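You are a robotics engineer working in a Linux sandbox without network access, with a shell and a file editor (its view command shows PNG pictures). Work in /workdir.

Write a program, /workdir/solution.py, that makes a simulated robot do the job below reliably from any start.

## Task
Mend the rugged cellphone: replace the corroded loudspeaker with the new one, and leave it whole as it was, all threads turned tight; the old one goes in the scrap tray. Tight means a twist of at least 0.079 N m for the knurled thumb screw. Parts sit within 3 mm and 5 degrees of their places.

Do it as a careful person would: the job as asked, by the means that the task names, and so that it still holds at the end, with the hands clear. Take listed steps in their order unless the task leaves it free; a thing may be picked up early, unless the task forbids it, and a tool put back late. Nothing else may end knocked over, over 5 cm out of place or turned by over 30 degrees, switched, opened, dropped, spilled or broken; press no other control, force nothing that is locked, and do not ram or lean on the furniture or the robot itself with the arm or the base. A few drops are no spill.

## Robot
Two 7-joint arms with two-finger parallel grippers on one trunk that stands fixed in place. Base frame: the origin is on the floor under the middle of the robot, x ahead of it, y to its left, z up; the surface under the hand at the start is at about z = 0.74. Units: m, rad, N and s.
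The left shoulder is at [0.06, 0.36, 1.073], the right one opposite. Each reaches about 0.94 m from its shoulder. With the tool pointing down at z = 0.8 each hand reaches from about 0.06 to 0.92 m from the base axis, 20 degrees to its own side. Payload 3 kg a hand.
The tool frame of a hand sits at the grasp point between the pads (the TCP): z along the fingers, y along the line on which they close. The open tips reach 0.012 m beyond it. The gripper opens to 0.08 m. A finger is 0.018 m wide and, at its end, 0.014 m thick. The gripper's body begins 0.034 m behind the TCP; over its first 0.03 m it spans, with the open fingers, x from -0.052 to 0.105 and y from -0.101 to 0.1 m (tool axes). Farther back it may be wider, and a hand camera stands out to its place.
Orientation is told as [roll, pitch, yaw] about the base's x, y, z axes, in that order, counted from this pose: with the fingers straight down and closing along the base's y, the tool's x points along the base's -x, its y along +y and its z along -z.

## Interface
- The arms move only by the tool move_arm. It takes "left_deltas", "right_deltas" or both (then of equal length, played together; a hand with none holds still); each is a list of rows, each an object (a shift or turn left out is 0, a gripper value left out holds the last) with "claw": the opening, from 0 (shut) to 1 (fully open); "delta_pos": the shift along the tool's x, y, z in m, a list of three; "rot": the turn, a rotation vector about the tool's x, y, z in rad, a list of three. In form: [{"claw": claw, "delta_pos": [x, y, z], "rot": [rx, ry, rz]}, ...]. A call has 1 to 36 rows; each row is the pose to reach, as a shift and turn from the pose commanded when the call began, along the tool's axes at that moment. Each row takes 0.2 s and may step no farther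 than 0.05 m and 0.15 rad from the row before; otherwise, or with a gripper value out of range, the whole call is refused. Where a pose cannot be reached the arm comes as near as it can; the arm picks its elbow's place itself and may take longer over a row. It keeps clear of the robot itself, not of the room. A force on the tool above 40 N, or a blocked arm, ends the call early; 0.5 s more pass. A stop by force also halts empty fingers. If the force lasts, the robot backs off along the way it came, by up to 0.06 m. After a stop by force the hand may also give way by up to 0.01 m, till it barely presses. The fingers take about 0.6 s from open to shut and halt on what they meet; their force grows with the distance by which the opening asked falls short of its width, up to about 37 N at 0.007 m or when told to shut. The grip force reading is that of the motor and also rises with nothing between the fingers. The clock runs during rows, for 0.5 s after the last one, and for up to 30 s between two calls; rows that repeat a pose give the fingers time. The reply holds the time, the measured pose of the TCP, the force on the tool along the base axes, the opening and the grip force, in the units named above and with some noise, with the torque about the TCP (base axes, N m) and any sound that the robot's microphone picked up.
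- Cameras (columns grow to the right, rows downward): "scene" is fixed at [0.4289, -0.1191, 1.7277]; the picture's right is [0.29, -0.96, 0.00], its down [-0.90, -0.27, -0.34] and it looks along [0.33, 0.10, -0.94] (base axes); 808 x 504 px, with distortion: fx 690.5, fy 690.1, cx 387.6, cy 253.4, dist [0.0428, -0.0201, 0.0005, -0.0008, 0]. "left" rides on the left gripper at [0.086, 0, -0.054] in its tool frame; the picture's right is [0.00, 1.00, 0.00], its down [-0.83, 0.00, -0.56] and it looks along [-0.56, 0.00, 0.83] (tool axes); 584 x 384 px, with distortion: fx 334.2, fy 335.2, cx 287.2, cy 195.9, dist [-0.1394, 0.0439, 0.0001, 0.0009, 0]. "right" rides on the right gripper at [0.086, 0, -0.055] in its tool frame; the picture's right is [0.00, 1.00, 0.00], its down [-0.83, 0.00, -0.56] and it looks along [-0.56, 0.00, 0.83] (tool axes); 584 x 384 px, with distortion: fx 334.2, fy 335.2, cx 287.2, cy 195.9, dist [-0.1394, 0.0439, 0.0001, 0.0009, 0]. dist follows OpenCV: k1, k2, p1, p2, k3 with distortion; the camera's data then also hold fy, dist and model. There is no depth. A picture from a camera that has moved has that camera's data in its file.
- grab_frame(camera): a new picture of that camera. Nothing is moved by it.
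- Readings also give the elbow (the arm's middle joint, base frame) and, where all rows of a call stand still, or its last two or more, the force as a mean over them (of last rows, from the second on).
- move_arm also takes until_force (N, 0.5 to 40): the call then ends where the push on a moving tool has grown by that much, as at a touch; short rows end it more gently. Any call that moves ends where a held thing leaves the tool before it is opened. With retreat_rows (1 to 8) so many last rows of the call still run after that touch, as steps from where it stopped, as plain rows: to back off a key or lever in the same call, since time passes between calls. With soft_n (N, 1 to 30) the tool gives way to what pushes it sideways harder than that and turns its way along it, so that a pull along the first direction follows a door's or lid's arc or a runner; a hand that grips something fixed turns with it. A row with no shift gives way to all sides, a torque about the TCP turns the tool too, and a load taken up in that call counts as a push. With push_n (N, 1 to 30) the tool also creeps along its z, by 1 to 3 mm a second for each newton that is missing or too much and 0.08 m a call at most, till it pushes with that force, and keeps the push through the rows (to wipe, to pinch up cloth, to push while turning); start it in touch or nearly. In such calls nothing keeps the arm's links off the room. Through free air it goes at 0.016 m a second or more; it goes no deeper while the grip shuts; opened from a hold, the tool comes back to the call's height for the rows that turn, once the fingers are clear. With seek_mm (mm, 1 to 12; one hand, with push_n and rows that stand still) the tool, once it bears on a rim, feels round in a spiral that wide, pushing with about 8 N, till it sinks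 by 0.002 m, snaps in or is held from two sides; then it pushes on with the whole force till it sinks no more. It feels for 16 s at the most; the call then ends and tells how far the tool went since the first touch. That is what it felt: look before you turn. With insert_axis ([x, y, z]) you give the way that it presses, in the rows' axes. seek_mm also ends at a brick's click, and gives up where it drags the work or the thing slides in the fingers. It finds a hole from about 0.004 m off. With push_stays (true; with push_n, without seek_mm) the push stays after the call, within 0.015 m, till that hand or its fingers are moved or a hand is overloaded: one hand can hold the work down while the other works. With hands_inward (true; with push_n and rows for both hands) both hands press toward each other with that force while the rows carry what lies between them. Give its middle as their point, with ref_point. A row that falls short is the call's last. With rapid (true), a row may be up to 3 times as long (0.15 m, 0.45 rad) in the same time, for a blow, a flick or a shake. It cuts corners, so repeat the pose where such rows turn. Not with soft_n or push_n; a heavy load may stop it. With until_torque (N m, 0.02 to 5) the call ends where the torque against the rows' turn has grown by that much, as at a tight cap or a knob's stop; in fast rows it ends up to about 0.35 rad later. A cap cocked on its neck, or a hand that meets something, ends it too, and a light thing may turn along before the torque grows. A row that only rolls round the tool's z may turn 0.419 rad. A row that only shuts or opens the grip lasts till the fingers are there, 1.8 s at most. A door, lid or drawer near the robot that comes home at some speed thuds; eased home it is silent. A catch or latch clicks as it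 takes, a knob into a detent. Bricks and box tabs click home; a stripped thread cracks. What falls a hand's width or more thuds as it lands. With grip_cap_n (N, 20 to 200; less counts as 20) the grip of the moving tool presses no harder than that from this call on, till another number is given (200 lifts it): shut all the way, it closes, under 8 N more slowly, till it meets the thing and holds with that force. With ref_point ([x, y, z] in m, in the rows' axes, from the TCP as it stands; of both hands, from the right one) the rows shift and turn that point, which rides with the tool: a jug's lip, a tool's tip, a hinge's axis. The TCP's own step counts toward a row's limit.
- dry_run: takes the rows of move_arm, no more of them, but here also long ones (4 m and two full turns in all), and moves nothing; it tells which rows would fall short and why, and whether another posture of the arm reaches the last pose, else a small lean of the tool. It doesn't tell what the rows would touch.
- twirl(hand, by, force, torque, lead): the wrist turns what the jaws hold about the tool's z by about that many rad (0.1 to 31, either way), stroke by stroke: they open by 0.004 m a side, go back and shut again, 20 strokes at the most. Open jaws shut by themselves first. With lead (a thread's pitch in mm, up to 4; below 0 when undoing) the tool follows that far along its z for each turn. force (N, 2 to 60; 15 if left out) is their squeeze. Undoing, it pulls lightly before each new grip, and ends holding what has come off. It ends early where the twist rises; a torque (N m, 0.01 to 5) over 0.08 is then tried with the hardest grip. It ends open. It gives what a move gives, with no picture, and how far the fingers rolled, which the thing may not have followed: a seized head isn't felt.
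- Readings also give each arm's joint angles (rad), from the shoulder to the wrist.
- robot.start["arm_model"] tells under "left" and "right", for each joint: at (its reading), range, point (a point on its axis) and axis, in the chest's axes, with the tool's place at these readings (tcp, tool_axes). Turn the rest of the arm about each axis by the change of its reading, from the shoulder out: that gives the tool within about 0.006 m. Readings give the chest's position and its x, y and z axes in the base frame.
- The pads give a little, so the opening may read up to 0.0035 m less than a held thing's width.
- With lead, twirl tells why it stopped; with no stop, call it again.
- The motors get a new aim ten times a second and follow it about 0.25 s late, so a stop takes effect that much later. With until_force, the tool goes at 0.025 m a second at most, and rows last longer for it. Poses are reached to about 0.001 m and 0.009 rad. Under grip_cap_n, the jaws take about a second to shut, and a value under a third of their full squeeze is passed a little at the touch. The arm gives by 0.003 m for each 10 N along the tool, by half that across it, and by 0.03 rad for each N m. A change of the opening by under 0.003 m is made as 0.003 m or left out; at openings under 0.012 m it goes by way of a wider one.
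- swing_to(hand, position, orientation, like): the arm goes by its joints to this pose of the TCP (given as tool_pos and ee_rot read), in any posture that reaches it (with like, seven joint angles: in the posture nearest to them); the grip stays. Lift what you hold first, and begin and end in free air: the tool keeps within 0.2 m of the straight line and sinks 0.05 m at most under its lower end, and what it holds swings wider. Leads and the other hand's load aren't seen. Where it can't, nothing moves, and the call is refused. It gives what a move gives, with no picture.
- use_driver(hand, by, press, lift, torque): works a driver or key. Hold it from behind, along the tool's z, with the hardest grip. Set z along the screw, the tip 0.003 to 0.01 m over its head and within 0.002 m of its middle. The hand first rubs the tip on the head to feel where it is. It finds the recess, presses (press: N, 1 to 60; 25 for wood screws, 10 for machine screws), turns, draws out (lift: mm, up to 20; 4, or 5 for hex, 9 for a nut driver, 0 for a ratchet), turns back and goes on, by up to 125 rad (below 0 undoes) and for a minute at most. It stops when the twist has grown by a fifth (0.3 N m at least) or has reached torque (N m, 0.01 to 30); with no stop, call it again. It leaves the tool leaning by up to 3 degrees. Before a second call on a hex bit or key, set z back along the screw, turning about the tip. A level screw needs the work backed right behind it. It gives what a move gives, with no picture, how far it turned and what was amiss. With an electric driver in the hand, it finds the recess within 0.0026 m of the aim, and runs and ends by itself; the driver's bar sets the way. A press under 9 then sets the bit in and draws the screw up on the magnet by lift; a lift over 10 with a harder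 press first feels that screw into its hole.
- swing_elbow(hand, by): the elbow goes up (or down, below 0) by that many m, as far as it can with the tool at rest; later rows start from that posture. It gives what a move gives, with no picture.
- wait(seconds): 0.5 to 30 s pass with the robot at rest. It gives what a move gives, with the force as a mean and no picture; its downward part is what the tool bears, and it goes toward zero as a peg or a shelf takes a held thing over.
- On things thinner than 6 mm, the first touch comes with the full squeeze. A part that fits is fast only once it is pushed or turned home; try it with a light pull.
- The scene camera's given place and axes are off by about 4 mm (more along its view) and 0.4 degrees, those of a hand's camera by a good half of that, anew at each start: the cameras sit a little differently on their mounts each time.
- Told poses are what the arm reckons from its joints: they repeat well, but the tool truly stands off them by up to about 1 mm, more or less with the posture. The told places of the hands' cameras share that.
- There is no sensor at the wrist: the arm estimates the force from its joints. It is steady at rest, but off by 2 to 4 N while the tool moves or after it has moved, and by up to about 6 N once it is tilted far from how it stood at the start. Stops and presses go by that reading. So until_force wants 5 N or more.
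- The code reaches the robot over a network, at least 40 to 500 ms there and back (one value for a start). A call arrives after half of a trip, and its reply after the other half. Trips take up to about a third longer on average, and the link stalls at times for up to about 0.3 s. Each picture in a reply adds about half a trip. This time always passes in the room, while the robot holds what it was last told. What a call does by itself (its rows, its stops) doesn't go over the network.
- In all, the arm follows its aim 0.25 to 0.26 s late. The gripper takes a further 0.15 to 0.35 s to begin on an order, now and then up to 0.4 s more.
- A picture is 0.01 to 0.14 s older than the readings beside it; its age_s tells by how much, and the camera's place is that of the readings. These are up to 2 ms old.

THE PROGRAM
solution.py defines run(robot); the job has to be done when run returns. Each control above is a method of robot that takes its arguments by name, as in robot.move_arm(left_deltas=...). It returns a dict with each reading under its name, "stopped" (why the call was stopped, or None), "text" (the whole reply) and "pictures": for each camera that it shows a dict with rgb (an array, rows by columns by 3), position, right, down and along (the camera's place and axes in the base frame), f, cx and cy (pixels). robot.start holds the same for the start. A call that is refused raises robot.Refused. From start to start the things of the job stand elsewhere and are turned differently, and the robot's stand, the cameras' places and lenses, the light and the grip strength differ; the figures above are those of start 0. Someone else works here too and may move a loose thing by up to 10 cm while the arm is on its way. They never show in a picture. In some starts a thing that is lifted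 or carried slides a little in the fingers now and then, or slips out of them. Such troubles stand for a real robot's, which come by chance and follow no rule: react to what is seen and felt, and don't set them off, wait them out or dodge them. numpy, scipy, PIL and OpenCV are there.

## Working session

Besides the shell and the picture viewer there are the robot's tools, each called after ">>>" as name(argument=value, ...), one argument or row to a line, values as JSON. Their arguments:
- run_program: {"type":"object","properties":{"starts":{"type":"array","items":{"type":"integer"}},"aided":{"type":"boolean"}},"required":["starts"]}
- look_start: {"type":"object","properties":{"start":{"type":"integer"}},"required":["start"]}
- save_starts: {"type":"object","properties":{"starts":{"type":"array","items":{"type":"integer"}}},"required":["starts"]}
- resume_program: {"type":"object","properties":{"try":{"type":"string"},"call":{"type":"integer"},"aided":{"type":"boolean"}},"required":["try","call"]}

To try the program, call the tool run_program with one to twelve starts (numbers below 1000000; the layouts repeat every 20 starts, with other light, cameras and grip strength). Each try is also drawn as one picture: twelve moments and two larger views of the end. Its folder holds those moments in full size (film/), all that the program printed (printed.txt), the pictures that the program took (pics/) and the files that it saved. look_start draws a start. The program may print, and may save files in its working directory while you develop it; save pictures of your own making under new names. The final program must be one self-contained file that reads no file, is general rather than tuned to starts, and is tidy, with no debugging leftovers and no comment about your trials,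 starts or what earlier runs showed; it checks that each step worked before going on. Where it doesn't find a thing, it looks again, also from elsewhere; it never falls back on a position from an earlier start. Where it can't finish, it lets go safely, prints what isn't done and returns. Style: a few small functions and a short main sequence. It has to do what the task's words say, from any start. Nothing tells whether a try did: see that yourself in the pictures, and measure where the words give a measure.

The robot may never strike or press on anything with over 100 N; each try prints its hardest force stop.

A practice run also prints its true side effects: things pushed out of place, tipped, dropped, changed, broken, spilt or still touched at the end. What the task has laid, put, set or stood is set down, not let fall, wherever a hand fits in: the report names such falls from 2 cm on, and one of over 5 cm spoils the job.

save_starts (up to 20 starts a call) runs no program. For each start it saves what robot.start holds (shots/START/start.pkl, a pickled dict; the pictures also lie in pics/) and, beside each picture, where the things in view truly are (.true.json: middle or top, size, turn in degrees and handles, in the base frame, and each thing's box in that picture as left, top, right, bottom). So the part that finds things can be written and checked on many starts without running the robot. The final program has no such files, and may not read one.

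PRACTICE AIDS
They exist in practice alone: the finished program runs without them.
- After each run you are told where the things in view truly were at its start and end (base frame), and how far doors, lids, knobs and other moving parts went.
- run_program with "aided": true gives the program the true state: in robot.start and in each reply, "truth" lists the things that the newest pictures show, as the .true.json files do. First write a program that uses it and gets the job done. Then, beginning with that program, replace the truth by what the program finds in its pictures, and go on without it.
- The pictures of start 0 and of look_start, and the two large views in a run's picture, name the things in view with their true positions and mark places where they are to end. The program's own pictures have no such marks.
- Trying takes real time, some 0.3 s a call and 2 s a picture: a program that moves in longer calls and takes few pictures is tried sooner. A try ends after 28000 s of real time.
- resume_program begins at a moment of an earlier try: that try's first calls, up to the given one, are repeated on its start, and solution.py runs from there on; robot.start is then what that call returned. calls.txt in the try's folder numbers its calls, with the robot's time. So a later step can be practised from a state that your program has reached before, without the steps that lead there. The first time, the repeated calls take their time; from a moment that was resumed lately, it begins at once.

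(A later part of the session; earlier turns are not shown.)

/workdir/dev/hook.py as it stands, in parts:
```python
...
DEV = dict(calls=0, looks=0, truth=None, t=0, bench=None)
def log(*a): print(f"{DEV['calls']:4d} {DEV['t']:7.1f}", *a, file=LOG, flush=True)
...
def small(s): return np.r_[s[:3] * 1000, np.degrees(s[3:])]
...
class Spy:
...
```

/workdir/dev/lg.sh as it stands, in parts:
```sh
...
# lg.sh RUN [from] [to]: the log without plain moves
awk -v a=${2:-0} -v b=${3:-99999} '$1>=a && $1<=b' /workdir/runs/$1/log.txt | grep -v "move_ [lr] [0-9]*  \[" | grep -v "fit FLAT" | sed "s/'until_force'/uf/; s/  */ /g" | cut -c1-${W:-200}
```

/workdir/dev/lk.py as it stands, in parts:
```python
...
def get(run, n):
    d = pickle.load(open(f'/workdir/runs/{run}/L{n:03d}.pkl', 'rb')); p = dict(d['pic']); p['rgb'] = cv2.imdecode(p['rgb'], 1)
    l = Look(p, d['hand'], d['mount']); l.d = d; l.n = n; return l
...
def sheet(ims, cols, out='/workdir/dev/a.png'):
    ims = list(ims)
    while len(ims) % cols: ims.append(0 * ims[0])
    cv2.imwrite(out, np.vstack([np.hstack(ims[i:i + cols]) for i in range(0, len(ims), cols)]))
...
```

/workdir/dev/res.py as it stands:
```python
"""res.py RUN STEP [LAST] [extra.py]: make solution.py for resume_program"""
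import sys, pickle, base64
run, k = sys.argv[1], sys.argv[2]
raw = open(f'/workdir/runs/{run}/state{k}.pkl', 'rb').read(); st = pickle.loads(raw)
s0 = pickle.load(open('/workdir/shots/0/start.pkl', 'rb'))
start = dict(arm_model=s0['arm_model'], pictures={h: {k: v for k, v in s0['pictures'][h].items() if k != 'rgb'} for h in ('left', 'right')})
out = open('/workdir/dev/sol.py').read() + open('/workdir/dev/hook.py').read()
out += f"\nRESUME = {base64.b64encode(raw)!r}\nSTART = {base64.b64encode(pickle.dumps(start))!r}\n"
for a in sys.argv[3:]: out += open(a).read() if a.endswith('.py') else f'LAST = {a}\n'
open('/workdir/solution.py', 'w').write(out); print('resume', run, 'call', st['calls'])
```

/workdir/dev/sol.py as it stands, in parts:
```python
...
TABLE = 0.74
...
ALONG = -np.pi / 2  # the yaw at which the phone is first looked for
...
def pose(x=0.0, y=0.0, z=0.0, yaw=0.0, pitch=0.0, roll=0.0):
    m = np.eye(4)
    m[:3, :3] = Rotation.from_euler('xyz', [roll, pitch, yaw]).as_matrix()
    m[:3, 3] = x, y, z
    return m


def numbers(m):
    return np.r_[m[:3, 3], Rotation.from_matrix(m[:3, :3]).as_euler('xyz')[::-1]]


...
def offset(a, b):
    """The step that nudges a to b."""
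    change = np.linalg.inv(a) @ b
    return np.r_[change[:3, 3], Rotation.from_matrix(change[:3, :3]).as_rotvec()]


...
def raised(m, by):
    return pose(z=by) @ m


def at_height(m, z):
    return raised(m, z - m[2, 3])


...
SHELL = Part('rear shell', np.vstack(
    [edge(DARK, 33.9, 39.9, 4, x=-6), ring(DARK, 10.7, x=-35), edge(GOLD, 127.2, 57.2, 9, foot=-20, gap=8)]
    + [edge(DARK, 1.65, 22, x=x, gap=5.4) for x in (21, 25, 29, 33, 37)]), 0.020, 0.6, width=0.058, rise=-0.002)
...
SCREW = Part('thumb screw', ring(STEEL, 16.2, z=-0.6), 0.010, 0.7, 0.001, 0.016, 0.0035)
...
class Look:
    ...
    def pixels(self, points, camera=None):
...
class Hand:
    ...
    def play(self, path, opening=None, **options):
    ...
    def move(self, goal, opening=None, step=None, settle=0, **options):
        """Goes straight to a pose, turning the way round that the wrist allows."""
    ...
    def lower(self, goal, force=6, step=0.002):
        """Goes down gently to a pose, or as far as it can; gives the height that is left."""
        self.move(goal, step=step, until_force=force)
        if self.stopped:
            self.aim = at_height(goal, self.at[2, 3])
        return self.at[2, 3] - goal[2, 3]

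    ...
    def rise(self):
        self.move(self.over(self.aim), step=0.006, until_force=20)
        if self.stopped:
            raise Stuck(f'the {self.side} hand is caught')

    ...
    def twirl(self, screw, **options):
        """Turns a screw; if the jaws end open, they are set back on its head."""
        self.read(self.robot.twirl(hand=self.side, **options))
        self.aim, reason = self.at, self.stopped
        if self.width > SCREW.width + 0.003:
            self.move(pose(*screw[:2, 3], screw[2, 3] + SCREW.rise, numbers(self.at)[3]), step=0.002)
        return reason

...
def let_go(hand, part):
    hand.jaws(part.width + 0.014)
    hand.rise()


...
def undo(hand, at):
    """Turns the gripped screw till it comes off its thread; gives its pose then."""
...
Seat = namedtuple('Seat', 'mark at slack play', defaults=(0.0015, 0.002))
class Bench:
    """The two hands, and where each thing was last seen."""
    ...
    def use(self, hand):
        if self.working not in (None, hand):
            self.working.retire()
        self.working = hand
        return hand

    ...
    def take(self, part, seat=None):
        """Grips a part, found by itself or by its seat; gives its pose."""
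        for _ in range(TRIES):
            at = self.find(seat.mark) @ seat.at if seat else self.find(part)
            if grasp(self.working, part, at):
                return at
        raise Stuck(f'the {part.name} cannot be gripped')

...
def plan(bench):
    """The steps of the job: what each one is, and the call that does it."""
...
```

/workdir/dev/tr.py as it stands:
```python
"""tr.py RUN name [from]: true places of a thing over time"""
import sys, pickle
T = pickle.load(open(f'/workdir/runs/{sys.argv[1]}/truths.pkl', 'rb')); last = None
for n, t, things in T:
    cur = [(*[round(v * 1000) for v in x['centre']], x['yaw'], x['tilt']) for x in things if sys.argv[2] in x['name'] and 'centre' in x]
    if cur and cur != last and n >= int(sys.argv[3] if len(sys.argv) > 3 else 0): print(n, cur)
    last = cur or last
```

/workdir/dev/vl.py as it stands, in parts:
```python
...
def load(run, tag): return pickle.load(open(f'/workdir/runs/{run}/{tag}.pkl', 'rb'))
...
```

```bash
cd /workdir; grep -v "fit FLAT" runs/027_start55/log.txt | sed "s/'until_force'/uf/; s/  */ /g" | cut -c1-260 | tail -48
```

```text
 76 482.1 move_ l 2 [657.6 154.4 799.9 110.4 -0.3 0.0] F [ 0.7 -1.4 0.0] Tz 0.0 w 0.0148 g 32.9 
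 77 484.6 move_ l 9 {uf: 6} [657.6 154.1 795.4 110.4 -0.3 0.0] F [ 0.5 -1.5 1.5] Tz 0.04 w 0.0148 g 32.4 STOP 
 77 484.6 down [('b screw', [658.0, 265.0, 787.0], 23.0, 0), ('b screw', [658.0, 155.0, 787.0], 10.0, 1)]
 78 485.8 move_ l 1 [657.6 154.1 795.3 110.4 -0.3 0.0] F [ 0.6 -1.8 1.1] Tz 0.03 w 0.0296 g 0.0 
 79 487.0 move_ l 3 {uf: 20} [657.5 153.8 806.8 110.4 -0.3 0.0] F [ 0.1 -0.3 -0.9] Tz 0.02 w 0.0296 g 0.1 
 79 487.0 free [('b screw', [658.0, 265.0, 787.0], 23.0, 0), ('b screw', [658.0, 155.0, 787.0], 10.0, 0)]
 80 492.6 move_ l 25 [624.7 200.7 838.9 -56.7 -0.1 0.1] F [0.3 0.5 0.2] Tz 0.04 w 0.08 g 0.1 
 81 494.6 move_ l 7 [617.9 209.1 845.5 -90.1 -0.3 0.1] F [ 2.2 1.8 -0.2] Tz -0.13 w 0.08 g 0.1 
 83 496.2 move_ l 4 [657.4 209.7 826.0 -90.1 0.2 0.1] F [0.5 0.8 1.3] Tz -0.05 w 0.08 g 0.1 
 84 496.2 fit LOOSE rear shell [5, 6] [658.0 209.8 781.0 -90.2 -0.1 -0.3] 0.92 step [-0.2 0.1 -0.1 -0.3 -0.1 -0.1] true [658, 210, 771, -90.0, 0]
 85 497.9 move_ l 2 [657.5 209.7 807.8 -90.1 0.1 0.1] F [-0.3 -0.1 0.3] Tz 0.0 w 0.072 g 0.1 
 86 501.5 move_ l 15 {uf: 8} [658.3 209.5 778.7 -90.5 -0.1 -0.1] F [-0.2 0.1 1.0] Tz 0.03 w 0.072 g 0.1 
 87 503.3 move_ l 1 [658.2 209.4 778.6 -90.5 -0.1 -0.1] F [0.0 0.2 1.0] Tz 0.03 w 0.0572 g 32.8 
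 88 505.2 move_ l 6 {uf: 20} [658.2 210.3 812.8 -90.4 -0.1 -0.1] F [ 0.9 0.2 -0.7] Tz -0.05 w 0.0572 g 33.0 
 88 505.2 lifted [('r shell', [658.0, 211.0, 805.0], -90.0, 0), ('b screw', [658.0, 265.0, 817.0], 23.0, 0), ('b screw', [658.0, 155.0, 817.0], 10.0, 0), ('llphone', [658.0, 213.0, 769.0], -90.0, 3)]
 89 506.4 move_ l 3 [658.1 209.8 812.7 -90.5 -0.1 -0.1] F [ 1.0 0.5 -0.4] Tz -0.05 w 0.0572 g 32.7 
 91 509.0 move_ l 9 [533.7 209.0 812.9 -89.9 0.1 -0.3] F [1.7 1.3 0.9] Tz 0.02 w 0.0572 g 33.2 
 92 509.0 fit HELD rear shell [8] [533.5 209.2 815.3 -89.6 -0.1 -0.2] 0.88 step [ 0.1 -0.2 -0.0 0.1 -0.3 0.3] true [534, 210, 805, -90.0, 0]
 92 509.0 put rear shell grip [-0.2 -0.2 2.4 0.3 -0.2 0.1] goal [533.0 209.8 760.0 -90.0 0.0 0.0]
 93 509.9 move_ l 1 [533.0 209.2 810.2 -90.4 0.1 -0.3] F [1.0 2.0 0.3] Tz 0.05 w 0.0572 g 32.1 
 94 515.5 move_ l 25 {uf: 6} [533.4 209.7 760.4 -90.4 0.1 -0.4] F [0.9 0.3 0.5] Tz 0.1 w 0.0572 g 33.6 
 95 516.9 move_ l 4 {uf: 6} [533.3 209.9 757.9 -90.4 0.0 -0.3] F [ 0.9 -0.1 0.8] Tz 0.04 w 0.0572 g 32.6 STOP 
 95 516.9 put done True dz 0.3 true [534, 211, 750, -90.0, 0]
 96 518.1 move_ l 1 [533.3 209.9 757.9 -90.4 0.0 -0.3] F [ 1.4 -0.1 0.7] Tz 0.07 w 0.0724 g 0.0 
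 97 520.6 move_ l 9 {uf: 20} [533.2 209.5 807.3 -90.4 0.0 -0.3] F [ 0.2 -0.8 0.9] Tz -0.06 w 0.0724 g 0.0 
 97 520.6 aside [('r shell', [534.0, 211.0, 750.0], -90.0, 0), ('b screw', [534.0, 265.0, 761.0], 23.0, 0), ('b screw', [533.0, 155.0, 761.0], 10.0, 0), ('llphone', [658.0, 213.0, 769.0], -90.0, 3)]
 98 522.2 move_ l 5 [617.8 209.1 843.3 -90.0 -0.2 0.0] F [ 1.4 -0.1 0.3] Tz 0.0 w 0.08 g 0.0 
 100 523.9 move_ l 4 [659.5 209.9 821.7 -91.8 -0.2 0.1] F [-0.1 0.1 -0.7] Tz 0.02 w 0.08 g 0.2 
 101 523.9 fit LOOSE open phone [9, 10] [657.7 212.0 782.8 -90.5 3.7 0.4] 0.95 step [-2.1 -2.5 5.8 0.4 3.7 1.4] true [658, 213, 769, -90.0, 3]
 102 526.0 move_ l 7 [492.8 210.4 827.7 -90.4 0.2 -0.2] F [1.9 1.9 1.8] Tz -0.05 w 0.08 g 0.0 
 104 527.6 move_ l 4 [533.4 210.7 807.3 -89.9 0.0 0.1] F [0.8 0.4 0.3] Tz -0.1 w 0.08 g 0.0 
 105 527.6 fit LOOSE rear shell [11, 12] [533.2 210.4 760.3 -90.1 0.1 -0.4] 0.97 step [-0.1 -0.0 0.2 -0.4 0.1 -0.1] true [534, 211, 750, -90.0, 0]
 106 529.3 move_ l 2 [533.4 210.8 807.3 -89.9 0.0 0.1] F [0.8 0.4 0.4] Tz -0.09 w 0.072 g 0.1 
 107 534.9 move_ l 25 {uf: 8} [533.0 209.9 758.7 -90.4 0.0 0.1] F [0.1 0.9 0.9] Tz -0.01 w 0.072 g 0.1 
 108 536.6 move_ l 1 [533.0 209.9 758.7 -90.4 0.0 0.1] F [0.5 0.8 0.7] Tz -0.02 w 0.0572 g 33.1 
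 109 539.5 move_ l 10 {uf: 20} [533.0 209.8 813.2 -90.4 0.0 0.1] F [ 0.0 1.6 -0.3] Tz -0.01 w 0.0572 g 32.6 
 110 541.9 move_ l 9 [657.7 211.4 812.8 -90.4 3.5 0.3] F [0.4 0.9 0.7] Tz -0.06 w 0.0572 g 33.5 
 111 541.9 fit HELD rear shell [13] [657.4 211.6 814.4 -90.2 3.1 0.3] 0.86 step [ 0.0 -0.2 0.3 -0.0 -0.3 0.2] true [658, 213, 805, -90.0, 3]
 111 541.9 put rear shell grip [-0.3 -0.2 1.6 0.2 -0.3 -0.0] goal [657.7 211.9 785.3 -90.5 3.7 0.4]
 112 542.8 move_ l 1 [657.8 211.5 810.7 -90.9 4.0 0.5] F [1.1 0.3 0.0] Tz -0.04 w 0.0572 g 32.8 
 113 546.5 move_ l 16 {uf: 6} [658.1 211.4 783.6 -90.9 3.9 0.5] F [ 0.8 -0.9 1.3] Tz -0.05 w 0.0572 g 32.8 STOP 
 113 546.5 put done True dz -0.1 true [658, 213, 775, -91.0, 4]
 114 547.7 move_ l 1 [658.0 211.4 783.6 -90.9 3.9 0.5] F [ 0.8 -0.8 1.1] Tz -0.08 w 0.072 g 0.1 
 115 549.3 move_ l 4 {uf: 20} [657.7 211.2 807.3 -90.9 3.9 0.5] F [0.7 0.2 0.2] Tz -0.14 w 0.072 g 0.0 
 116 550.7 move_ l 4 [617.6 212.1 850.6 -90.6 0.0 0.1] F [1.6 1.1 0.5] Tz -0.14 w 0.08 g 0.1 
 118 552.3 move_ l 4 [659.5 209.0 825.5 -91.1 0.0 -0.1] F [ 0.2 0.3 -0.6] Tz 0.04 w 0.08 g 0.0 
 119 552.3 fit LOOSE rear shell [14, 15] [657.5 212.1 785.1 -90.4 3.4 -0.2] 0.96 step [-2.9 -2.1 4.4 -0.2 3.4 0.7] true [658, 213, 775, -90.0, 3]
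 119 552.3 back [('r shell', [658.0, 213.0, 775.0], -90.0, 3), ('b screw', [658.0, 267.0, 793.0], 22.0, 3), ('b screw', [658.0, 157.0, 787.0], 9.0, 3), ('llphone', [658.0, 213.0, 769.0], -90.0, 3)]
```

```bash
cd /workdir; tail -45 runs/027_start55/calls.txt | head -12 | cut -c1-120; cat > dev/x4.py <<'E'
def tl(tag, *names):
    log(tag, [(x['name'][-7:], [round(v * 1000, 1) for v in x['centre']], x['yaw'], x['tilt']) for x in DEV['truth'] if 'centre' in x and any(n in x['name'] for n in names)])
def run(robot):
    robot = Spy(robot); bench = Bench(robot); plan(bench)
    hand = bench.use(bench.hands[0]); hand.aim = hand.at
    for k in range(14):
        hand.move(raised(hand.aim, 0.001), settle=2); tl('up', 'thumb screw', 'shell', 'rugged')
E
python dev/res.py 026_start55 1 dev/x4.py; grep -n "" runs/027_start55/calls.txt | sed -n '1,3p;84,90p' | cut -c1-150
```

```text
75 481.0 s move_arm
76 482.1 s move_arm
77 484.6 s move_arm
78 485.8 s move_arm
79 487.0 s move_arm
80 492.6 s move_arm
81 494.6 s move_arm
82 494.7 s grab_frame
83 496.2 s move_arm
84 496.3 s grab_frame
85 497.9 s move_arm
86 501.5 s move_arm
resume 026_start55 call 43
1:1 2.2 s move_arm
2:2 4.8 s move_arm
3:3 4.9 s grab_frame
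84:84 496.3 s grab_frame
85:85 497.9 s move_arm
86:86 501.5 s move_arm
87:87 503.3 s move_arm
88:88 505.2 s move_arm
89:89 506.4 s move_arm
90:90 506.5 s grab_frame
```

>>> resume_program(
  try="027_start55",
  call=87,
  aided=true,
)

```text
start 55: the program ran to its end; ended at 523 s after 15 calls; force stops 0; side effects: rugged cover is still touched; picture: runs/028_start55/film.png
truly, at the start (base frame, m): new loudspeaker middle [0.72, 0.048, 0.755], turned -85.0 degrees; yellow rear shell middle [0.658, 0.21, 0.771], turned -90.0 degrees; knurled thumb screw middle [0.658, 0.265, 0.782], turned -90.0 degrees; knurled thumb screw middle [0.658, 0.155, 0.782], turned -90.0 degrees; scrap tray top [0.613, 0.042, 0.744], turned -98.0 degrees; scrap tray middle [0.613, 0.042, 0.751], turned -98.0 degrees; spare part rest middle [0.72, 0.048, 0.746], turned -85.0 degrees; screw stand middle [0.738, 0.41, 0.746], turned -90.0 degrees; rugged cellphone middle [0.658, 0.21, 0.766], turned -90.0 degrees
truly, at the end (base frame, m): new loudspeaker middle [0.72, 0.048, 0.755], turned -85.0 degrees; yellow rear shell middle [0.658, 0.21, 0.785], turned -90.0 degrees; knurled thumb screw middle [0.658, 0.265, 0.796], turned 24.0 degrees; knurled thumb screw middle [0.658, 0.155, 0.796], turned 10.0 degrees; scrap tray top [0.613, 0.042, 0.744], turned -98.0 degrees; rugged cellphone middle [0.658, 0.211, 0.771], turned -90.0 degrees; spare part rest middle [0.72, 0.048, 0.746], turned -85.0 degrees; scrap tray middle [0.613, 0.042, 0.751], turned -98.0 degrees; screw stand middle [0.738, 0.41, 0.746], turned -90.0 degrees; leaflet middle [0.917, 0.252, 0.873], turned -78.0 degrees; smartphone frame middle [0.673, -0.81, 0.757], turned -90.0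 degrees; module board middle [0.653, -0.575, 0.746], turned -90.0 degrees
```

```bash
cd /workdir; cat runs/028_start55/log.txt | sed "s/'until_force'/uf/; s/  */ /g" | cut -c1-220 | tail -30
```

```text
 44 506.2 move_ r 11 [ 387.9 -810.1 931.0 0.0 0.0 -0.1] F [ 1.1 -0.7 0.2] Tz 0.0 w 0.08 g 0.2 
 45 507.4 move_ l 3 [658.2 209.7 779.7 -90.5 -0.1 -0.1] F [-0.9 0.8 -0.3] Tz 0.01 w 0.0572 g 32.6 
 45 507.4 up [('r shell', [658.0, 210.0, 772.0], -90.0, 0), ('b screw', [658.0, 265.0, 787.0], 23.0, 0), ('b screw', [658.0, 155.0, 787.0], 10.0, 0), ('llphone', [658.0, 210.0, 766.0], -90.0, 0)]
 46 508.6 move_ l 3 [658.2 209.7 780.6 -90.5 -0.1 -0.1] F [-1.2 1.2 -0.7] Tz 0.0 w 0.0572 g 33.0 
 46 508.6 up [('r shell', [658.0, 210.0, 773.0], -90.0, 0), ('b screw', [658.0, 265.0, 787.0], 23.0, 0), ('b screw', [658.0, 155.0, 787.0], 10.0, 0), ('llphone', [658.0, 210.0, 766.0], -90.0, 0)]
 47 509.8 move_ l 3 [658.2 209.7 781.4 -90.5 -0.1 -0.1] F [-0.2 1.5 -0.9] Tz 0.01 w 0.0572 g 32.6 
 47 509.8 up [('r shell', [658.0, 210.0, 774.0], -90.0, 0), ('b screw', [658.0, 265.0, 787.0], 23.0, 0), ('b screw', [658.0, 155.0, 787.0], 10.0, 0), ('llphone', [658.0, 210.0, 766.0], -90.0, 0)]
 48 511.0 move_ l 3 [658.1 209.7 782.7 -90.5 -0.1 -0.1] F [-0.5 1.9 -0.6] Tz 0.04 w 0.0572 g 32.9 
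 48 511.0 up [('r shell', [658.0, 210.0, 775.0], -90.0, 0), ('b screw', [658.0, 265.0, 787.0], 23.0, 0), ('b screw', [658.0, 155.0, 787.0], 10.0, 0), ('llphone', [658.0, 210.0, 766.0], -90.0, 0)]
 49 512.2 move_ l 3 [658.0 209.7 783.2 -90.5 -0.2 -0.1] F [-0.4 1.7 -2.0] Tz 0.04 w 0.0572 g 33.0 
 49 512.2 up [('r shell', [658.0, 210.0, 776.0], -90.0, 0), ('b screw', [658.0, 265.0, 787.0], 23.0, 0), ('b screw', [658.0, 155.0, 787.0], 10.0, 0), ('llphone', [658.0, 210.0, 766.0], -90.0, 0)]
 50 513.4 move_ l 3 [658.0 209.5 784.1 -90.5 -0.2 -0.1] F [ 0.2 0.9 -2.1] Tz 0.06 w 0.0572 g 33.3 
 50 513.4 up [('r shell', [658.0, 210.0, 777.0], -90.0, 0), ('b screw', [658.0, 265.0, 788.0], 24.0, 1), ('b screw', [658.0, 155.0, 788.0], 10.0, 0), ('llphone', [658.0, 210.0, 766.0], -90.0, 1)]
 51 514.6 move_ l 3 [657.9 209.3 785.2 -90.5 -0.2 -0.1] F [ 0.2 0.6 -1.9] Tz 0.06 w 0.0572 g 33.4 
 51 514.6 up [('r shell', [658.0, 210.0, 778.0], -90.0, 0), ('b screw', [658.0, 264.0, 789.0], 24.0, 1), ('b screw', [658.0, 154.0, 789.0], 10.0, 0), ('llphone', [658.0, 210.0, 767.0], -90.0, 1)]
 52 515.8 move_ l 3 [657.9 209.1 786.3 -90.5 -0.2 -0.1] F [ 0.0 0.0 -1.6] Tz 0.05 w 0.0572 g 32.7 
 52 515.8 up [('r shell', [658.0, 210.0, 779.0], -90.0, 0), ('b screw', [658.0, 264.0, 790.0], 24.0, 2), ('b screw', [658.0, 154.0, 790.0], 10.0, 0), ('llphone', [658.0, 210.0, 768.0], -90.0, 2)]
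 53 517.0 move_ l 3 [658.2 209.2 786.6 -90.4 -0.3 -0.1] F [-0.2 -1.0 -2.7] Tz 0.05 w 0.0572 g 32.5 
 53 517.0 up [('r shell', [658.0, 210.0, 779.0], -90.0, 0), ('b screw', [658.0, 264.0, 790.0], 24.0, 2), ('b screw', [658.0, 154.0, 790.0], 10.0, 0), ('llphone', [658.0, 210.0, 768.0], -90.0, 2)]
 54 518.2 move_ l 3 [658.3 208.6 788.1 -90.5 -0.2 -0.1] F [-1.1 -1.0 -1.8] Tz 0.0 w 0.0572 g 32.5 
 54 518.2 up [('r shell', [658.0, 209.0, 781.0], -90.0, 0), ('b screw', [658.0, 264.0, 792.0], 24.0, 3), ('b screw', [658.0, 154.0, 792.0], 10.0, 0), ('llphone', [658.0, 210.0, 769.0], -90.0, 3)]
 55 519.4 move_ l 3 [658.6 209.1 788.4 -90.4 -0.3 -0.1] F [-0.5 -1.5 -2.4] Tz -0.01 w 0.0572 g 33.0 
 55 519.4 up [('r shell', [659.0, 210.0, 781.0], -90.0, 0), ('b screw', [659.0, 264.0, 792.0], 23.0, 2), ('b screw', [659.0, 154.0, 792.0], 10.0, 0), ('llphone', [658.0, 210.0, 770.0], -90.0, 2)]
 56 520.6 move_ l 3 [658.1 210.1 790.0 -90.5 -0.2 -0.1] F [ 0.0 1.0 -0.6] Tz -0.03 w 0.0572 g 32.8 
 56 520.6 up [('r shell', [658.0, 211.0, 782.0], -90.0, 0), ('b screw', [658.0, 265.0, 794.0], 24.0, 4), ('b screw', [658.0, 155.0, 794.0], 10.0, 0), ('llphone', [658.0, 211.0, 770.0], -90.0, 4)]
 57 521.8 move_ l 3 [658.2 209.6 791.7 -90.5 -0.2 -0.1] F [0.1 0.6 0.0] Tz 0.01 w 0.0572 g 33.5 
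 57 521.8 up [('r shell', [658.0, 210.0, 784.0], -90.0, 0), ('b screw', [658.0, 265.0, 795.0], 24.0, 4), ('b screw', [658.0, 155.0, 795.0], 10.0, 0), ('llphone', [658.0, 211.0, 771.0], -90.0, 4)]
 58 523.0 move_ l 3 [658.2 209.5 792.2 -90.5 -0.2 -0.1] F [-0.1 0.5 -0.2] Tz 0.01 w 0.0572 g 32.7 
 58 523.0 up [('r shell', [658.0, 210.0, 785.0], -90.0, 0), ('b screw', [658.0, 265.0, 796.0], 24.0, 5), ('b screw', [658.0, 155.0, 796.0], 10.0, 0), ('llphone', [658.0, 211.0, 771.0], -90.0, 5)]
```

```bash
cd /workdir; cat > dev/x4.py <<'E'
def tl(tag, *names):
    log(tag, [(x['name'][-7:], [round(v * 1000) for v in x['centre']], x['yaw'], x['tilt']) for x in DEV['truth'] if 'centre' in x and any(n in x['name'] for n in names)])
def run(robot):
    robot = Spy(robot); bench = Bench(robot); plan(bench)
    hand = bench.use(bench.hands[0]); hand.aim = hand.at
    def test(tag):
        at = bench.take(SHELL); top = hand.aim
        hand.move(raised(top, 0.0095), step=0.002, settle=2); tl('RESULT ' + tag, 'thumb screw', 'rugged')
        hand.lower(raised(top, -0.002)); let_go(hand, SHELL)
    try:
      for strategy in ('back', 'drop', 'back', 'drop', 'touch', 'spin', 'spin'):
        for way in (1, -1):
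            at = bench.take(SCREW, Seat(SHELL, pose(-0.055 * way, 0, 0.0142, -ALONG))); z = hand.at[2, 3]
            if strategy == 'spin':
                hand.twirl(at, by=-6, force=20); hand.rise(); continue
            undo(hand, at)
            here = pose(*at[:2, 3], hand.at[2, 3], numbers(hand.at)[3])
            hand.move(here, settle=1)
            if strategy == 'drop': hand.lower(at_height(here, z + 0.0022), step=0.001)
            else: hand.lower(raised(here, -0.008), step=0.001)
            tl('down', 'thumb screw')
            if strategy == 'back': hand.play([hand.aim @ pose(yaw=t) for t in (0.1, 0.2, 0.3, 0.4, 0.5)])
            let_go(hand, SCREW); tl('free', 'thumb screw')
        test(strategy); test(strategy + ' again')
    except Exception: log(traceback.format_exc())
E
python dev/res.py 026_start55 1 dev/x4.py
```

```text
resume 026_start55 call 43
```

>>> resume_program(
  try="027_start55",
  call=79,
  aided=true,
)

```text
start 55: the program ran to its end; ended at 3394 s after 391 calls; force stops 0; side effects: none; picture: runs/029_start55/film.png
truly, at the start (base frame, m): new loudspeaker middle [0.72, 0.048, 0.755], turned -85.0 degrees; yellow rear shell middle [0.658, 0.21, 0.771], turned -90.0 degrees; knurled thumb screw middle [0.658, 0.265, 0.782], turned -90.0 degrees; knurled thumb screw middle [0.658, 0.155, 0.782], turned -90.0 degrees; scrap tray top [0.613, 0.042, 0.744], turned -98.0 degrees; scrap tray middle [0.613, 0.042, 0.751], turned -98.0 degrees; spare part rest middle [0.72, 0.048, 0.746], turned -85.0 degrees; screw stand middle [0.738, 0.41, 0.746], turned -90.0 degrees; rugged cellphone middle [0.658, 0.21, 0.766], turned -90.0 degrees
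truly, at the end (base frame, m): new loudspeaker middle [0.72, 0.048, 0.755], turned -85.0 degrees; yellow rear shell middle [0.658, 0.209, 0.771], turned -90.0 degrees; knurled thumb screw middle [0.658, 0.265, 0.787], turned -105.0 degrees; knurled thumb screw middle [0.658, 0.155, 0.787], turned 47.0 degrees; scrap tray top [0.613, 0.042, 0.744], turned -98.0 degrees; rugged cellphone middle [0.658, 0.21, 0.766], turned -90.0 degrees; scrap tray middle [0.613, 0.042, 0.751], turned -98.0 degrees; spare part rest middle [0.72, 0.048, 0.746], turned -85.0 degrees; screw stand middle [0.738, 0.41, 0.746], turned -90.0 degrees; leaflet middle [0.917, 0.252, 0.873], turned -78.0 degrees; smartphone frame middle [0.673, -0.81, 0.757], turned -90.0 degrees; module board middle [0.653, -0.575, 0.746], turned -90.0 degrees
```

```bash
cd /workdir; cat runs/029_start55/log.txt | grep -E "RESULT|twirl|down|Trace|Error|Stuck" | sed "s/'until_force'/uf/; s/  */ /g; s/b screw//g; s/{'by.*g [0-9.]* //" | cut -c1-170 | tail -70
```

```text
 53 577.4 twirl l 0 ['fingers rolled: -14.678', 'strokes: 7']
 55 634.6 twirl l 0 STOP ['fingers rolled: -4.677', 'strokes: 6', 'stopped: it turns too hard, or the strokes slip, at about 0.21 N m']
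 57 708.4 twirl l 0 ['fingers rolled: -17.471', 'strokes: 7']
 59 781.6 twirl l 0 ['fingers rolled: -15.708', 'strokes: 6']
 61 854.8 twirl l 0 ['fingers rolled: -15.708', 'strokes: 6']
 63 904.5 twirl l 0 STOP ['fingers rolled: -4.835', 'strokes: 5', 'stopped: it turns too hard, or the strokes slip, at about 0.22 N m']
 65 978.2 twirl l 0 ['fingers rolled: -16.598', 'strokes: 7']
 67 1019.5 twirl l 0 STOP ['fingers rolled: -6.283', 'strokes: 5', 'stopped: it has come off its thread and is still held']
 70 1023.5 down [('', [658, 265, 786], 180.0, 0), ('', [658, 155, 787], 8.0, 0)]
 82 1052.7 twirl l 0 STOP ['fingers rolled: -2.094', 'strokes: 2', 'stopped: it has come off its thread and is still held']
 85 1057.7 down [('', [658, 265, 787], -178.0, 0), ('', [658, 156, 787], 129.0, 0)]
 97 1080.0 RESULT back [('', [658, 264, 791], -178.0, 2), ('', [658, 154, 791], 149.0, 0), ('llphone', [658, 210, 768], -90.0, 2)]
 108 1096.9 RESULT back again [('', [658, 265, 791], -178.0, 1), ('', [659, 155, 791], 149.0, 0), ('llphone', [658, 210, 769], -90.0, 1)]
 119 1184.2 twirl l 0 ['fingers rolled: -14.853', 'strokes: 7']
 121 1258.5 twirl l 0 ['fingers rolled: -15.533', 'strokes: 6']
 123 1301.6 twirl l 0 STOP ['fingers rolled: -6.283', 'strokes: 5', 'stopped: it has come off its thread and is still held']
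 126 1304.8 down [('', [659, 266, 789], -29.0, 0), ('', [658, 156, 787], 149.0, 0)]
 137 1330.7 twirl l 0 STOP ['fingers rolled: -1.92', 'strokes: 2', 'stopped: it has come off its thread and is still held']
 140 1334.2 down [('', [658, 265, 787], -31.0, 0), ('', [657, 155, 789], -101.0, 0)]
 151 1354.4 RESULT drop [('', [658, 265, 792], -31.0, 0), ('', [658, 155, 792], -110.0, 0), ('llphone', [658, 210, 771], -90.0, 0)]
 162 1371.8 RESULT drop again [('', [658, 265, 791], -31.0, 0), ('', [658, 155, 791], -110.0, 0), ('llphone', [658, 210, 770], -90.0, 0)]
 173 1457.5 twirl l 0 ['fingers rolled: -14.678', 'strokes: 7']
 175 1532.0 twirl l 0 ['fingers rolled: -15.708', 'strokes: 6']
 177 1605.8 twirl l 0 ['fingers rolled: -15.708', 'strokes: 6']
 179 1679.8 twirl l 0 ['fingers rolled: -15.708', 'strokes: 6']
 181 1755.3 twirl l 0 ['fingers rolled: -15.708', 'strokes: 6']
 183 1830.4 twirl l 0 STOP ['fingers rolled: -10.647', 'strokes: 8', 'stopped: it has come off its thread and is still held']
 186 1834.0 down [('', [659, 265, 790], 17.0, 0), ('', [658, 155, 787], -110.0, 0)]
 197 1924.0 twirl l 0 ['fingers rolled: -14.504', 'strokes: 7']
 199 1999.5 twirl l 0 ['fingers rolled: -15.708', 'strokes: 6']
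 201 2075.6 twirl l 0 ['fingers rolled: -15.708', 'strokes: 6']
 203 2152.4 twirl l 0 ['fingers rolled: -15.708', 'strokes: 6']
 205 2205.8 twirl l 0 STOP ['fingers rolled: -9.425', 'strokes: 6', 'stopped: it has come off its thread and is still held']
 208 2209.4 down [('', [658, 265, 787], 46.0, 0), ('', [657, 155, 790], 140.0, 0)]
 220 2232.9 RESULT back [('', [658, 265, 792], 46.0, 0), ('', [658, 155, 792], 169.0, 0), ('llphone', [658, 210, 771], -90.0, 0)]
 231 2250.0 RESULT back again [('', [658, 265, 791], 46.0, 0), ('', [658, 155, 791], 169.0, 0), ('llphone', [658, 210, 770], -90.0, 0)]
 242 2336.5 twirl l 0 ['fingers rolled: -14.853', 'strokes: 7']
 244 2389.8 twirl l 0 STOP ['fingers rolled: -9.739', 'strokes: 6', 'stopped: it has come off its thread and is still held']
 247 2393.2 down [('', [658, 265, 787], -27.0, 0), ('', [658, 155, 787], 169.0, 0)]
 258 2485.2 twirl l 0 ['fingers rolled: -14.504', 'strokes: 7']
 260 2554.9 twirl l 0 ['fingers rolled: -12.584', 'strokes: 6']
 262 2625.9 twirl l 0 ['fingers rolled: -12.584', 'strokes: 6']
 264 2702.3 twirl l 0 ['fingers rolled: -15.708', 'strokes: 6']
 266 2771.5 twirl l 0 ['fingers rolled: -12.584', 'strokes: 6']
 268 2813.1 twirl l 0 STOP ['fingers rolled: -6.283', 'strokes: 5', 'stopped: it has come off its thread and is still held']
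 271 2816.7 down [('', [658, 265, 787], -27.0, 0), ('', [659, 155, 787], -61.0, 0)]
 282 2836.6 RESULT drop [('', [658, 264, 791], -27.0, 2), ('', [658, 154, 791], -61.0, 0), ('llphone', [658, 210, 768], -90.0, 2)]
 293 2853.8 RESULT drop again [('', [658, 264, 791], -27.0, 2), ('', [658, 154, 791], -60.0, 0), ('llphone', [658, 210, 769], -90.0, 2)]
 304 2940.7 twirl l 0 ['fingers rolled: -14.678', 'strokes: 7']
 306 3009.1 twirl l 0 ['fingers rolled: -12.584', 'strokes: 6']
 308 3063.5 twirl l 0 STOP ['fingers rolled: -9.442', 'strokes: 6', 'stopped: it has come off its thread and is still held']
 311 3067.5 down [('', [658, 265, 786], -108.0, 0), ('', [658, 155, 787], -63.0, 0)]
 322 3093.9 twirl l 0 STOP ['fingers rolled: -1.92', 'strokes: 2', 'stopped: it has come off its thread and is still held']
 325 3098.6 down [('', [658, 265, 787], -108.0, 0), ('', [658, 155, 787], 48.0, 0)]
 336 3119.2 RESULT touch [('', [658, 265, 792], -108.0, 0), ('', [658, 155, 792], 48.0, 0), ('llphone', [658, 210, 771], -90.0, 0)]
 347 3136.4 RESULT touch again [('', [658, 265, 792], -108.0, 0), ('', [658, 155, 792], 48.0, 0), ('llphone', [658, 210, 771], -90.0, 0)]
 358 3179.2 twirl l 0 ['fingers rolled: -6.004', 'strokes: 4']
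 368 3231.7 twirl l 0 STOP ['fingers rolled: -2.374', 'strokes: 6', 'stopped: it turns too hard, or the strokes slip, at about 0.21 N m']
 378 3245.6 RESULT spin [('', [658, 265, 791], -105.0, 0), ('', [658, 155, 791], 46.0, 0), ('llphone', [658, 210, 770], -90.0, 0)]
 389 3261.8 RESULT spin again [('', [658, 265, 791], -105.0, 0), ('', [658, 155, 791], 46.0, 0), ('llphone', [658, 210, 770], -90.0, 0)]
 400 3303.9 twirl l 0 ['fingers rolled: -6.004', 'strokes: 4']
 410 3357.8 twirl l 0 STOP ['fingers rolled: -2.426', 'strokes: 6', 'stopped: it turns too hard, or the strokes slip, at about 0.21 N m']
 420 3372.1 RESULT spin [('', [658, 265, 791], -105.0, 0), ('', [658, 155, 791], 47.0, 0), ('llphone', [658, 210, 770], -90.0, 0)]
 431 3389.2 RESULT spin again [('', [658, 265, 791], -105.0, 0), ('', [658, 155, 791], 47.0, 0), ('llphone', [658, 210, 770], -90.0, 0)]
```

```bash
cd /workdir; cat > dev/t9.py <<'E'
from lk import *
import glob
ims = []; seen = set()
for d in sorted(glob.glob('/workdir/runs/025_start*')):
    for k, x in enumerate(pickle.load(open(d + '/drops.pkl', 'rb'))):
        if 'screw' in x['part'] and x['true'] and tuple(x['true']) not in seen and (x['true'][4] > 5 or d[-2:] in ('60', '61')):
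            seen.add(tuple(x['true']))
            for n, half in ((x['looks'][0], 40), (x['looks'][4], 75)):
                l = get(d.split('/')[-1], n); c = l.pixels(np.array(x['true'][:3]) / 1000.); s = 85 / half
                im = cv2.warpAffine(l.lens['rgb'], np.array([[s, 0, 85 - s * c[0]], [0, s, 85 - s * c[1]]]), (170, 170), flags=cv2.INTER_CUBIC)[:, :, ::-1].copy()
                cv2.putText(im, f"{d[-2:]} {k} {x['true'][4]} z{x['true'][2]}", (4, 14), 0, 0.5, (255, 0, 255), 1); ims.append(im)
sheet(ims, 8)
E
cd dev; python t9.py
```

```text
(no output)
```

View /workdir/dev/a.png

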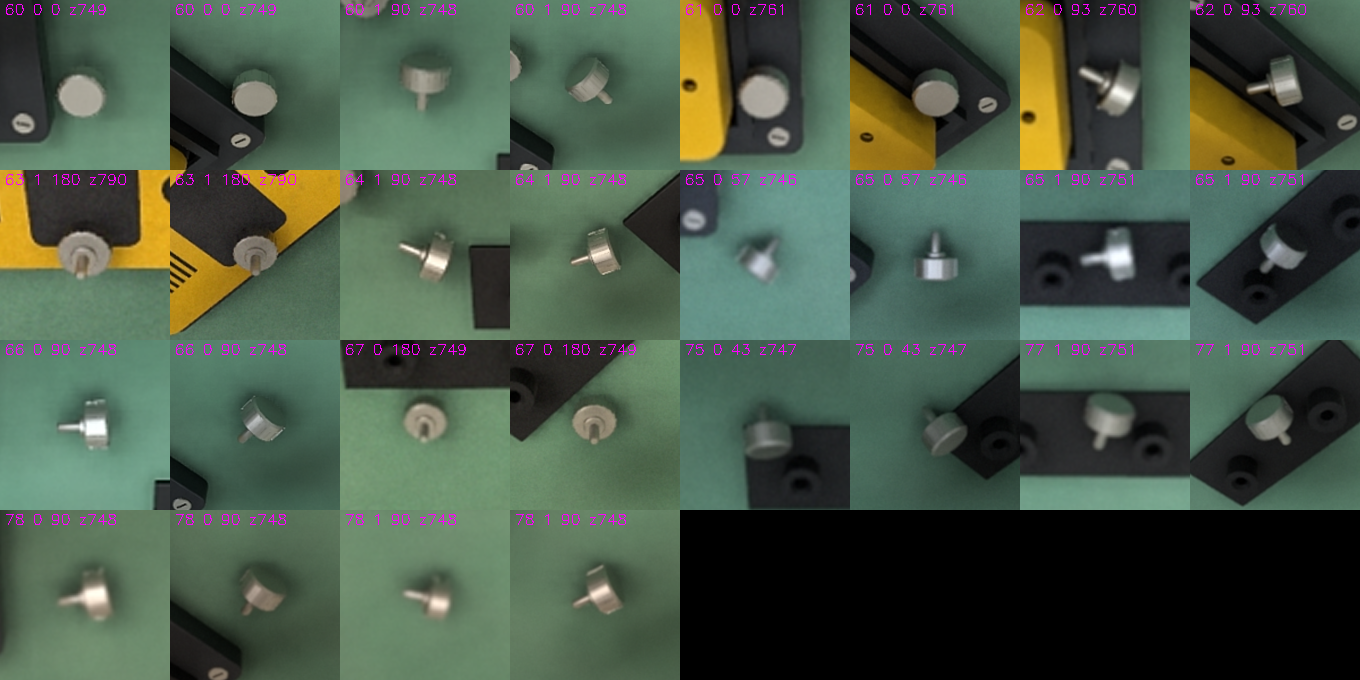

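```bash
cd /workdir; cat > dev/x4.py <<'E'
def run(robot):
    robot = Spy(robot); bench = Bench(robot); plan(bench)
    hand = bench.use(bench.hands[0])
    for yaw, leans in ((90, (0, 30, 45, 55, 65, 75, 90, -20, -30, -40, -50)), (-90, (45, 55, 65, -30, -40)), (0, (-30, -40, 45, 55))):
        out = []
        for p in leans:
            try:
                at = pose(0.46, 0.1, TABLE + 0.10, np.radians(yaw), np.radians(p) * 0.9999)
                hand.move(at, 0.024, settle=1); miss = small(offset(at, hand.at))
                if np.abs(miss).max() > 3: out.append(f'{p}: unreached {miss.round()}'); continue
                hand.lower(at_height(at, TABLE + 0.005), 6, 0.004)
                miss = small(offset(at_height(at, hand.at[2, 3]), hand.at))
                out.append(f'{p}: {(hand.at[2, 3] - TABLE) * 1000:.1f}' + (f' off {miss.round()}' if np.abs(miss).max() > 2 else '') + ('' if hand.stopped else ' nostop'))
                if p in (65, -40) and yaw == 90: cv2.imwrite(f'scene{p}.png', robot.grab_frame(camera='scene')['pictures']['scene']['rgb'][:, :, ::-1])
                hand.move(at)
            except Exception as e: out.append(f'{p}: {e}'[:60])
        print(yaw, out)
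        hand.move(pose(0.46, 0.1, TABLE + 0.10, np.radians(yaw)))
E
python dev/res.py 026_start55 1 dev/x4.py
```

```text
resume 026_start55 call 43
```

>>> resume_program(
  try="026_start55",
  call=43,
  aided=true,
)

```text
start 55: the program ran to its end; ended at 245 s after 67 calls; force stops 2, the hardest at 40 N; side effects: none; picture: runs/030_start55/film.png
truly, at the start (base frame, m): new loudspeaker middle [0.72, 0.048, 0.755], turned -85.0 degrees; yellow rear shell middle [0.658, 0.21, 0.771], turned -90.0 degrees; knurled thumb screw middle [0.658, 0.265, 0.782], turned -90.0 degrees; knurled thumb screw middle [0.658, 0.155, 0.782], turned -90.0 degrees; scrap tray top [0.613, 0.042, 0.744], turned -98.0 degrees; scrap tray middle [0.613, 0.042, 0.751], turned -98.0 degrees; spare part rest middle [0.72, 0.048, 0.746], turned -85.0 degrees; screw stand middle [0.738, 0.41, 0.746], turned -90.0 degrees; rugged cellphone middle [0.658, 0.21, 0.766], turned -90.0 degrees
truly, at the end (base frame, m): new loudspeaker middle [0.72, 0.048, 0.755], turned -85.0 degrees; yellow rear shell middle [0.658, 0.21, 0.771], turned -90.0 degrees; knurled thumb screw middle [0.658, 0.265, 0.782], turned -90.0 degrees; knurled thumb screw middle [0.658, 0.155, 0.782], turned -90.0 degrees; scrap tray top [0.613, 0.042, 0.744], turned -98.0 degrees; scrap tray middle [0.613, 0.042, 0.751], turned -98.0 degrees; rugged cellphone middle [0.658, 0.21, 0.766], turned -90.0 degrees; spare part rest middle [0.72, 0.048, 0.746], turned -85.0 degrees; module board middle [0.653, -0.575, 0.746], turned -90.0 degrees; screw stand middle [0.738, 0.41, 0.746], turned -90.0 degrees
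90 ['0: 12.1', '30: 14.7', '45: 14.7', '55: 16.0', '65: 28.0', '75: 38.4', '90: 51.6', '-20: 14.5', '-30: 14.9', '-40: 22.8', '-50: 40.9']
-90 ['45: 14.7', '55: 16.5', '65: 27.6', '-30: 14.8', '-40: 22.9']
0 ['-30: 14.8', '-40: 15.1', '45: 14.8', '55: 16.2']
```

```bash
cd /workdir; grep -B1 "above 40\|40 N\|force on the tool" runs/030_start55/log.txt | cut -c1-250 | head; grep -c twirl runs/026_start*/log.txt | tr '\n' ' '; echo; python dev/tr.py 026_start49 leaflet | head -5; grep -h "fit LOOSE thumb" runs/026_start*/log.txt | cut -c13-150 | head -16
```

```text
  51    93.1     move_ l 4  [460.3 100.3 840.3  90.2  45.1   0.0] F [ 3.1 -1.0 -1.3] Tz -0.4 w 0.024 g 0.1  
  52    98.3     move_ l 24 {'until_force': 6} [459.9  99.3 754.7  90.3  45.0   0.0] F [ 1.9  0.8 -1.2] Tz -0.31 w 0.024 g 0.4 STOP ['stops so far: 1, the hardest at 40 N', 'stopped in row 24 (left hand): the force on the tool passed its limit at 40 
--
  54   100.8     move_ l 3  [460.0  99.5 840.5  90.4  54.9   0.1] F [ 0.5 -0.4 -1.4] Tz -0.33 w 0.024 g 0.1  
  55   106.0     move_ l 24 {'until_force': 6} [459.7  99.1 756.0  90.4  54.8   0.2] F [ 1.1 -0.2 -0.6] Tz -0.17 w 0.024 g 0.0 STOP ['stops so far: 1, the hardest at 40 N']
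--
  57   108.4     move_ l 3  [460.1  99.8 841.2  89.8  64.9  -0.4] F [ 0.3 -1.3 -1.3] Tz -0.34 w 0.024 g 0.1  
  58   113.0     move_ l 24 {'until_force': 6} [459.9  99.6 768.0  90.2  65.2   0.0] F [ 1.7 -1.0  0.0] Tz -0.42 w 0.024 g 0.1 STOP ['stops so far: 1, the hardest at 40 N']
--
  61   115.4     move_ l 3  [459.6  99.7 840.1  90.6  75.2   0.4] F [ 1.2 -1.5 -1.1] Tz -0.39 w 0.024 g 0.1  
runs/026_start11/log.txt:6 runs/026_start48/log.txt:10 runs/026_start49/log.txt:6 runs/026_start53/log.txt:12 runs/026_start54/log.txt:6 runs/026_start55/log.txt:12 runs/026_start56/log.txt:11 runs/026_start57/log.txt:6 runs/026_start58/log.txt:12 runs/026_start59/log.txt:6 runs/026_start68/log.txt:12 runs/026_start69/log.txt:12 
1 [(883, 137, 873, -85.0, 0)]
286 [(919, 132, 873, -85.0, 0)]
290 [(931, 126, 873, -83.0, 0)]
   fit LOOSE thumb screw [98, 99] [607.0 115.2 792.1  -0.0   0.1   0.2] 0.84 step [-0.6  0.4  1.1  0.2  0.1 -0.0] true [608, 115, 783, -30
   fit LOOSE thumb screw [107, 108] [608.6   4.7 789.9  -0.1   0.3   0.2] 0.94 step [ 1.0  0.2 -1.0  0.2  0.3  0.0] true [608, 5, 783, -12
   fit LOOSE thumb screw [91, 92] [609.1 165.2 789.4  -0.3   0.2   0.1] 1.0 step [ 1.1  0.5 -1.5  0.1  0.2 -0.0] true [608, 165, 782, -132
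   fit LOOSE thumb screw [100, 101] [608.4  54.8 790.2   0.1   0.3  -0.9] 0.94 step [ 0.3 -0.2 -0.7 -0.9  0.3  0.0] true [608, 55, 782, -1
   fit LOOSE thumb screw [91, 92] [657.9 264.5 791.1  -0.1   0.0  -0.0] 0.91 step [-0.1 -0.0  0.1 -0.0  0.0 -0.0] true [658, 265, 782, -14
   fit LOOSE thumb screw [100, 101] [658.0 154.0 790.4   0.2   0.1  -0.4] 0.91 step [ 0.4 -0.2 -0.7 -0.4  0.1  0.0] true [658, 155, 782, -
   fit LOOSE thumb screw [91, 92] [659.4 114.6 790.0   0.2  -0.4  -0.2] 0.97 step [ 0.9 -0.4 -1.1 -0.2 -0.4 -0.0] true [658, 115, 782, -14
   fit LOOSE thumb screw [100, 101] [658.1   4.7 792.0  -0.2   0.2  -0.3] 0.94 step [-0.6 -0.3  0.9 -0.3  0.2  0.0] true [658, 5, 784, -99
   fit LOOSE thumb screw [102, 103] [707.7 214.8 789.8   0.1   1.1   0.3] 0.91 step [ 1.1 -0.5 -1.2  0.3  1.1 -0.0] true [708, 215, 782, -
   fit LOOSE thumb screw [111, 112] [706.9 105.3 791.1   0.1   1.2  -0.4] 1.0 step [-0.3  0.2  0.6 -0.4  1.2  0.0] true [708, 105, 782, -1
   fit LOOSE thumb screw [91, 92] [607.8 114.6 790.5  -0.3   0.4   0.4] 0.94 step [ 0.2  0.1 -0.4  0.4  0.4 -0.0] true [608, 115, 782, -13
   fit LOOSE thumb screw [100, 101] [608.1   3.9 789.8   0.0   0.0  -0.3] 1.0 step [ 0.9 -0.4 -1.1 -0.3  0.0  0.0] true [608, 5, 782, -151
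   fit LOOSE thumb screw [93, 94] [608.2 115.1 790.5   0.0  -0.0  -0.2] 0.88 step [ 0.2 -0.1 -0.4 -0.2 -0.0 -0.0] true [608, 115, 782, 45.
   fit LOOSE thumb screw [102, 103] [607.6   5.0 791.1  -0.1   0.3  -0.5] 0.97 step [-0.0  0.0  0.1 -0.5  0.3 -0.0] true [608, 5, 782, -13
```

```bash
cd /workdir; awk '$1>=274 && $1<=292' runs/026_start49/log.txt | sed "s/'until_force'/uf/; s/  */ /g" | cut -c1-100; python - <<'E'
import json, glob
for s in range(20):
    T = {}
    for f in glob.glob(f'/workdir/shots/{s}/pics/*.true.json') + glob.glob(f'/workdir/shots/{s}/*.true.json'):
        d = json.load(open(f)); d = d['things'] if isinstance(d, dict) else d
        for t in d:
            if 'centre' in t: T[t['name']] = t
    p = T['rugged cellphone']['centre']; l = T.get('leaflet')
    print(s, [round(v*1000) for v in p[:2]], l and ([round((a-b)*1000) for a, b in zip(l['centre'][:2], p)], l['size'], l['yaw']), end=' | ')
E
```

```text
 274 794.4 move_ l 4 [568.1 59.9 843.6 -90.3 0.2 0.1] F [-1.2 0.7 -0.8] Tz -0.02 w 0.0799 g 0.0 
 276 798.3 move_ l 16 [560.6 59.3 909.8 0.1 -0.1 0.0] F [-0.7 0.4 -1.1] Tz -0.02 w 0.0799 g 0.1 
 278 800.8 move_ l 7 [568.8 32.6 910.0 34.2 0.0 -0.1] F [-1.8 1.0 -2.9] Tz 0.08 w 0.0799 g 0.0 
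 280 804.2 move_ l 12 [568.3 86.3 909.8 -34.3 0.1 0.0] F [-1.3 -0.8 -0.4] Tz 0.03 w 0.0799 g 0.0 
 282 806.7 move_ l 7 [ 464.4 60.5 1070.0 0.0 -0.1 0.0] F [-1.9 0.9 -0.2] Tz 0.07 w 0.0799 g 0.0 
 284 809.6 move_ l 8 [ 489.7 -21.5 1070.4 34.5 0.2 0.2] F [-1.7 -0.4 -1.1] Tz -0.08 w 0.0799 g 0.0 
 286 815.6 move_ l 23 [ 844.5 91.6 845.2 -107.2 -0.7 27.0] F [-14.0 0.5 26.1] Tz -0.05 w 0.0799 g 0.
 288 819.1 move_ l 14 [ 503.0 136.8 1074.4 -34.0 3.5 -1.5] F [-1.5 -0.2 -0.6] Tz 0.0 w 0.0799 g 0.0 
 290 823.5 move_ l 15 [ 860.5 -7.6 822.3 -108.9 -4.0 39.6] F [-4.8 1.9 8.8] Tz 0.22 w 0.0799 g 0.0 
 292 827.7 move_ l 17 [ 453.5 399.5 1004.6 -0.1 1.3 0.4] F [-1.0 -0.5 0.3] Tz -0.06 w 0.0799 g 0.0 
0 [708, 10] ([243, 83], [0.42, 0.193, 0.265], -94.0) | 1 [658, 110] None | 2 [558, 10] ([260, 79], [0.42, 0.193, 0.265], -79.0) | 3 [608, 160] ([286, -107], [0.42, 0.193, 0.265], -78.0) | 4 [608, 110] ([289, -9], [0.42, 0.193, 0.265], -82.0) | 5 [658, 60] None | 6 [608, 110] ([274, -3], [0.42, 0.193, 0.265], -94.0) | 7 [558, 110] ([294, -14], [0.42, 0.193, 0.265], -106.0) | 8 [608, 60] None | 9 [608, 60] ([275, 77], [0.42, 0.193, 0.265], -85.0) | 10 [608, 110] None | 11 [758, 60] None | 12 [658, 60] None | 13 [608, 110] ([285, -67], [0.42, 0.193, 0.265], -79.0) | 14 [608, 60] None | 15 [658, 210] None | 16 [658, 60] None | 17 [608, 110] ([273, 62], [0.42, 0.193, 0.265], -100.0) | 18 [708, 160] None | 19 [608, 60] ([323, -50], [0.42, 0.193, 0.265], -95.0) | 
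```

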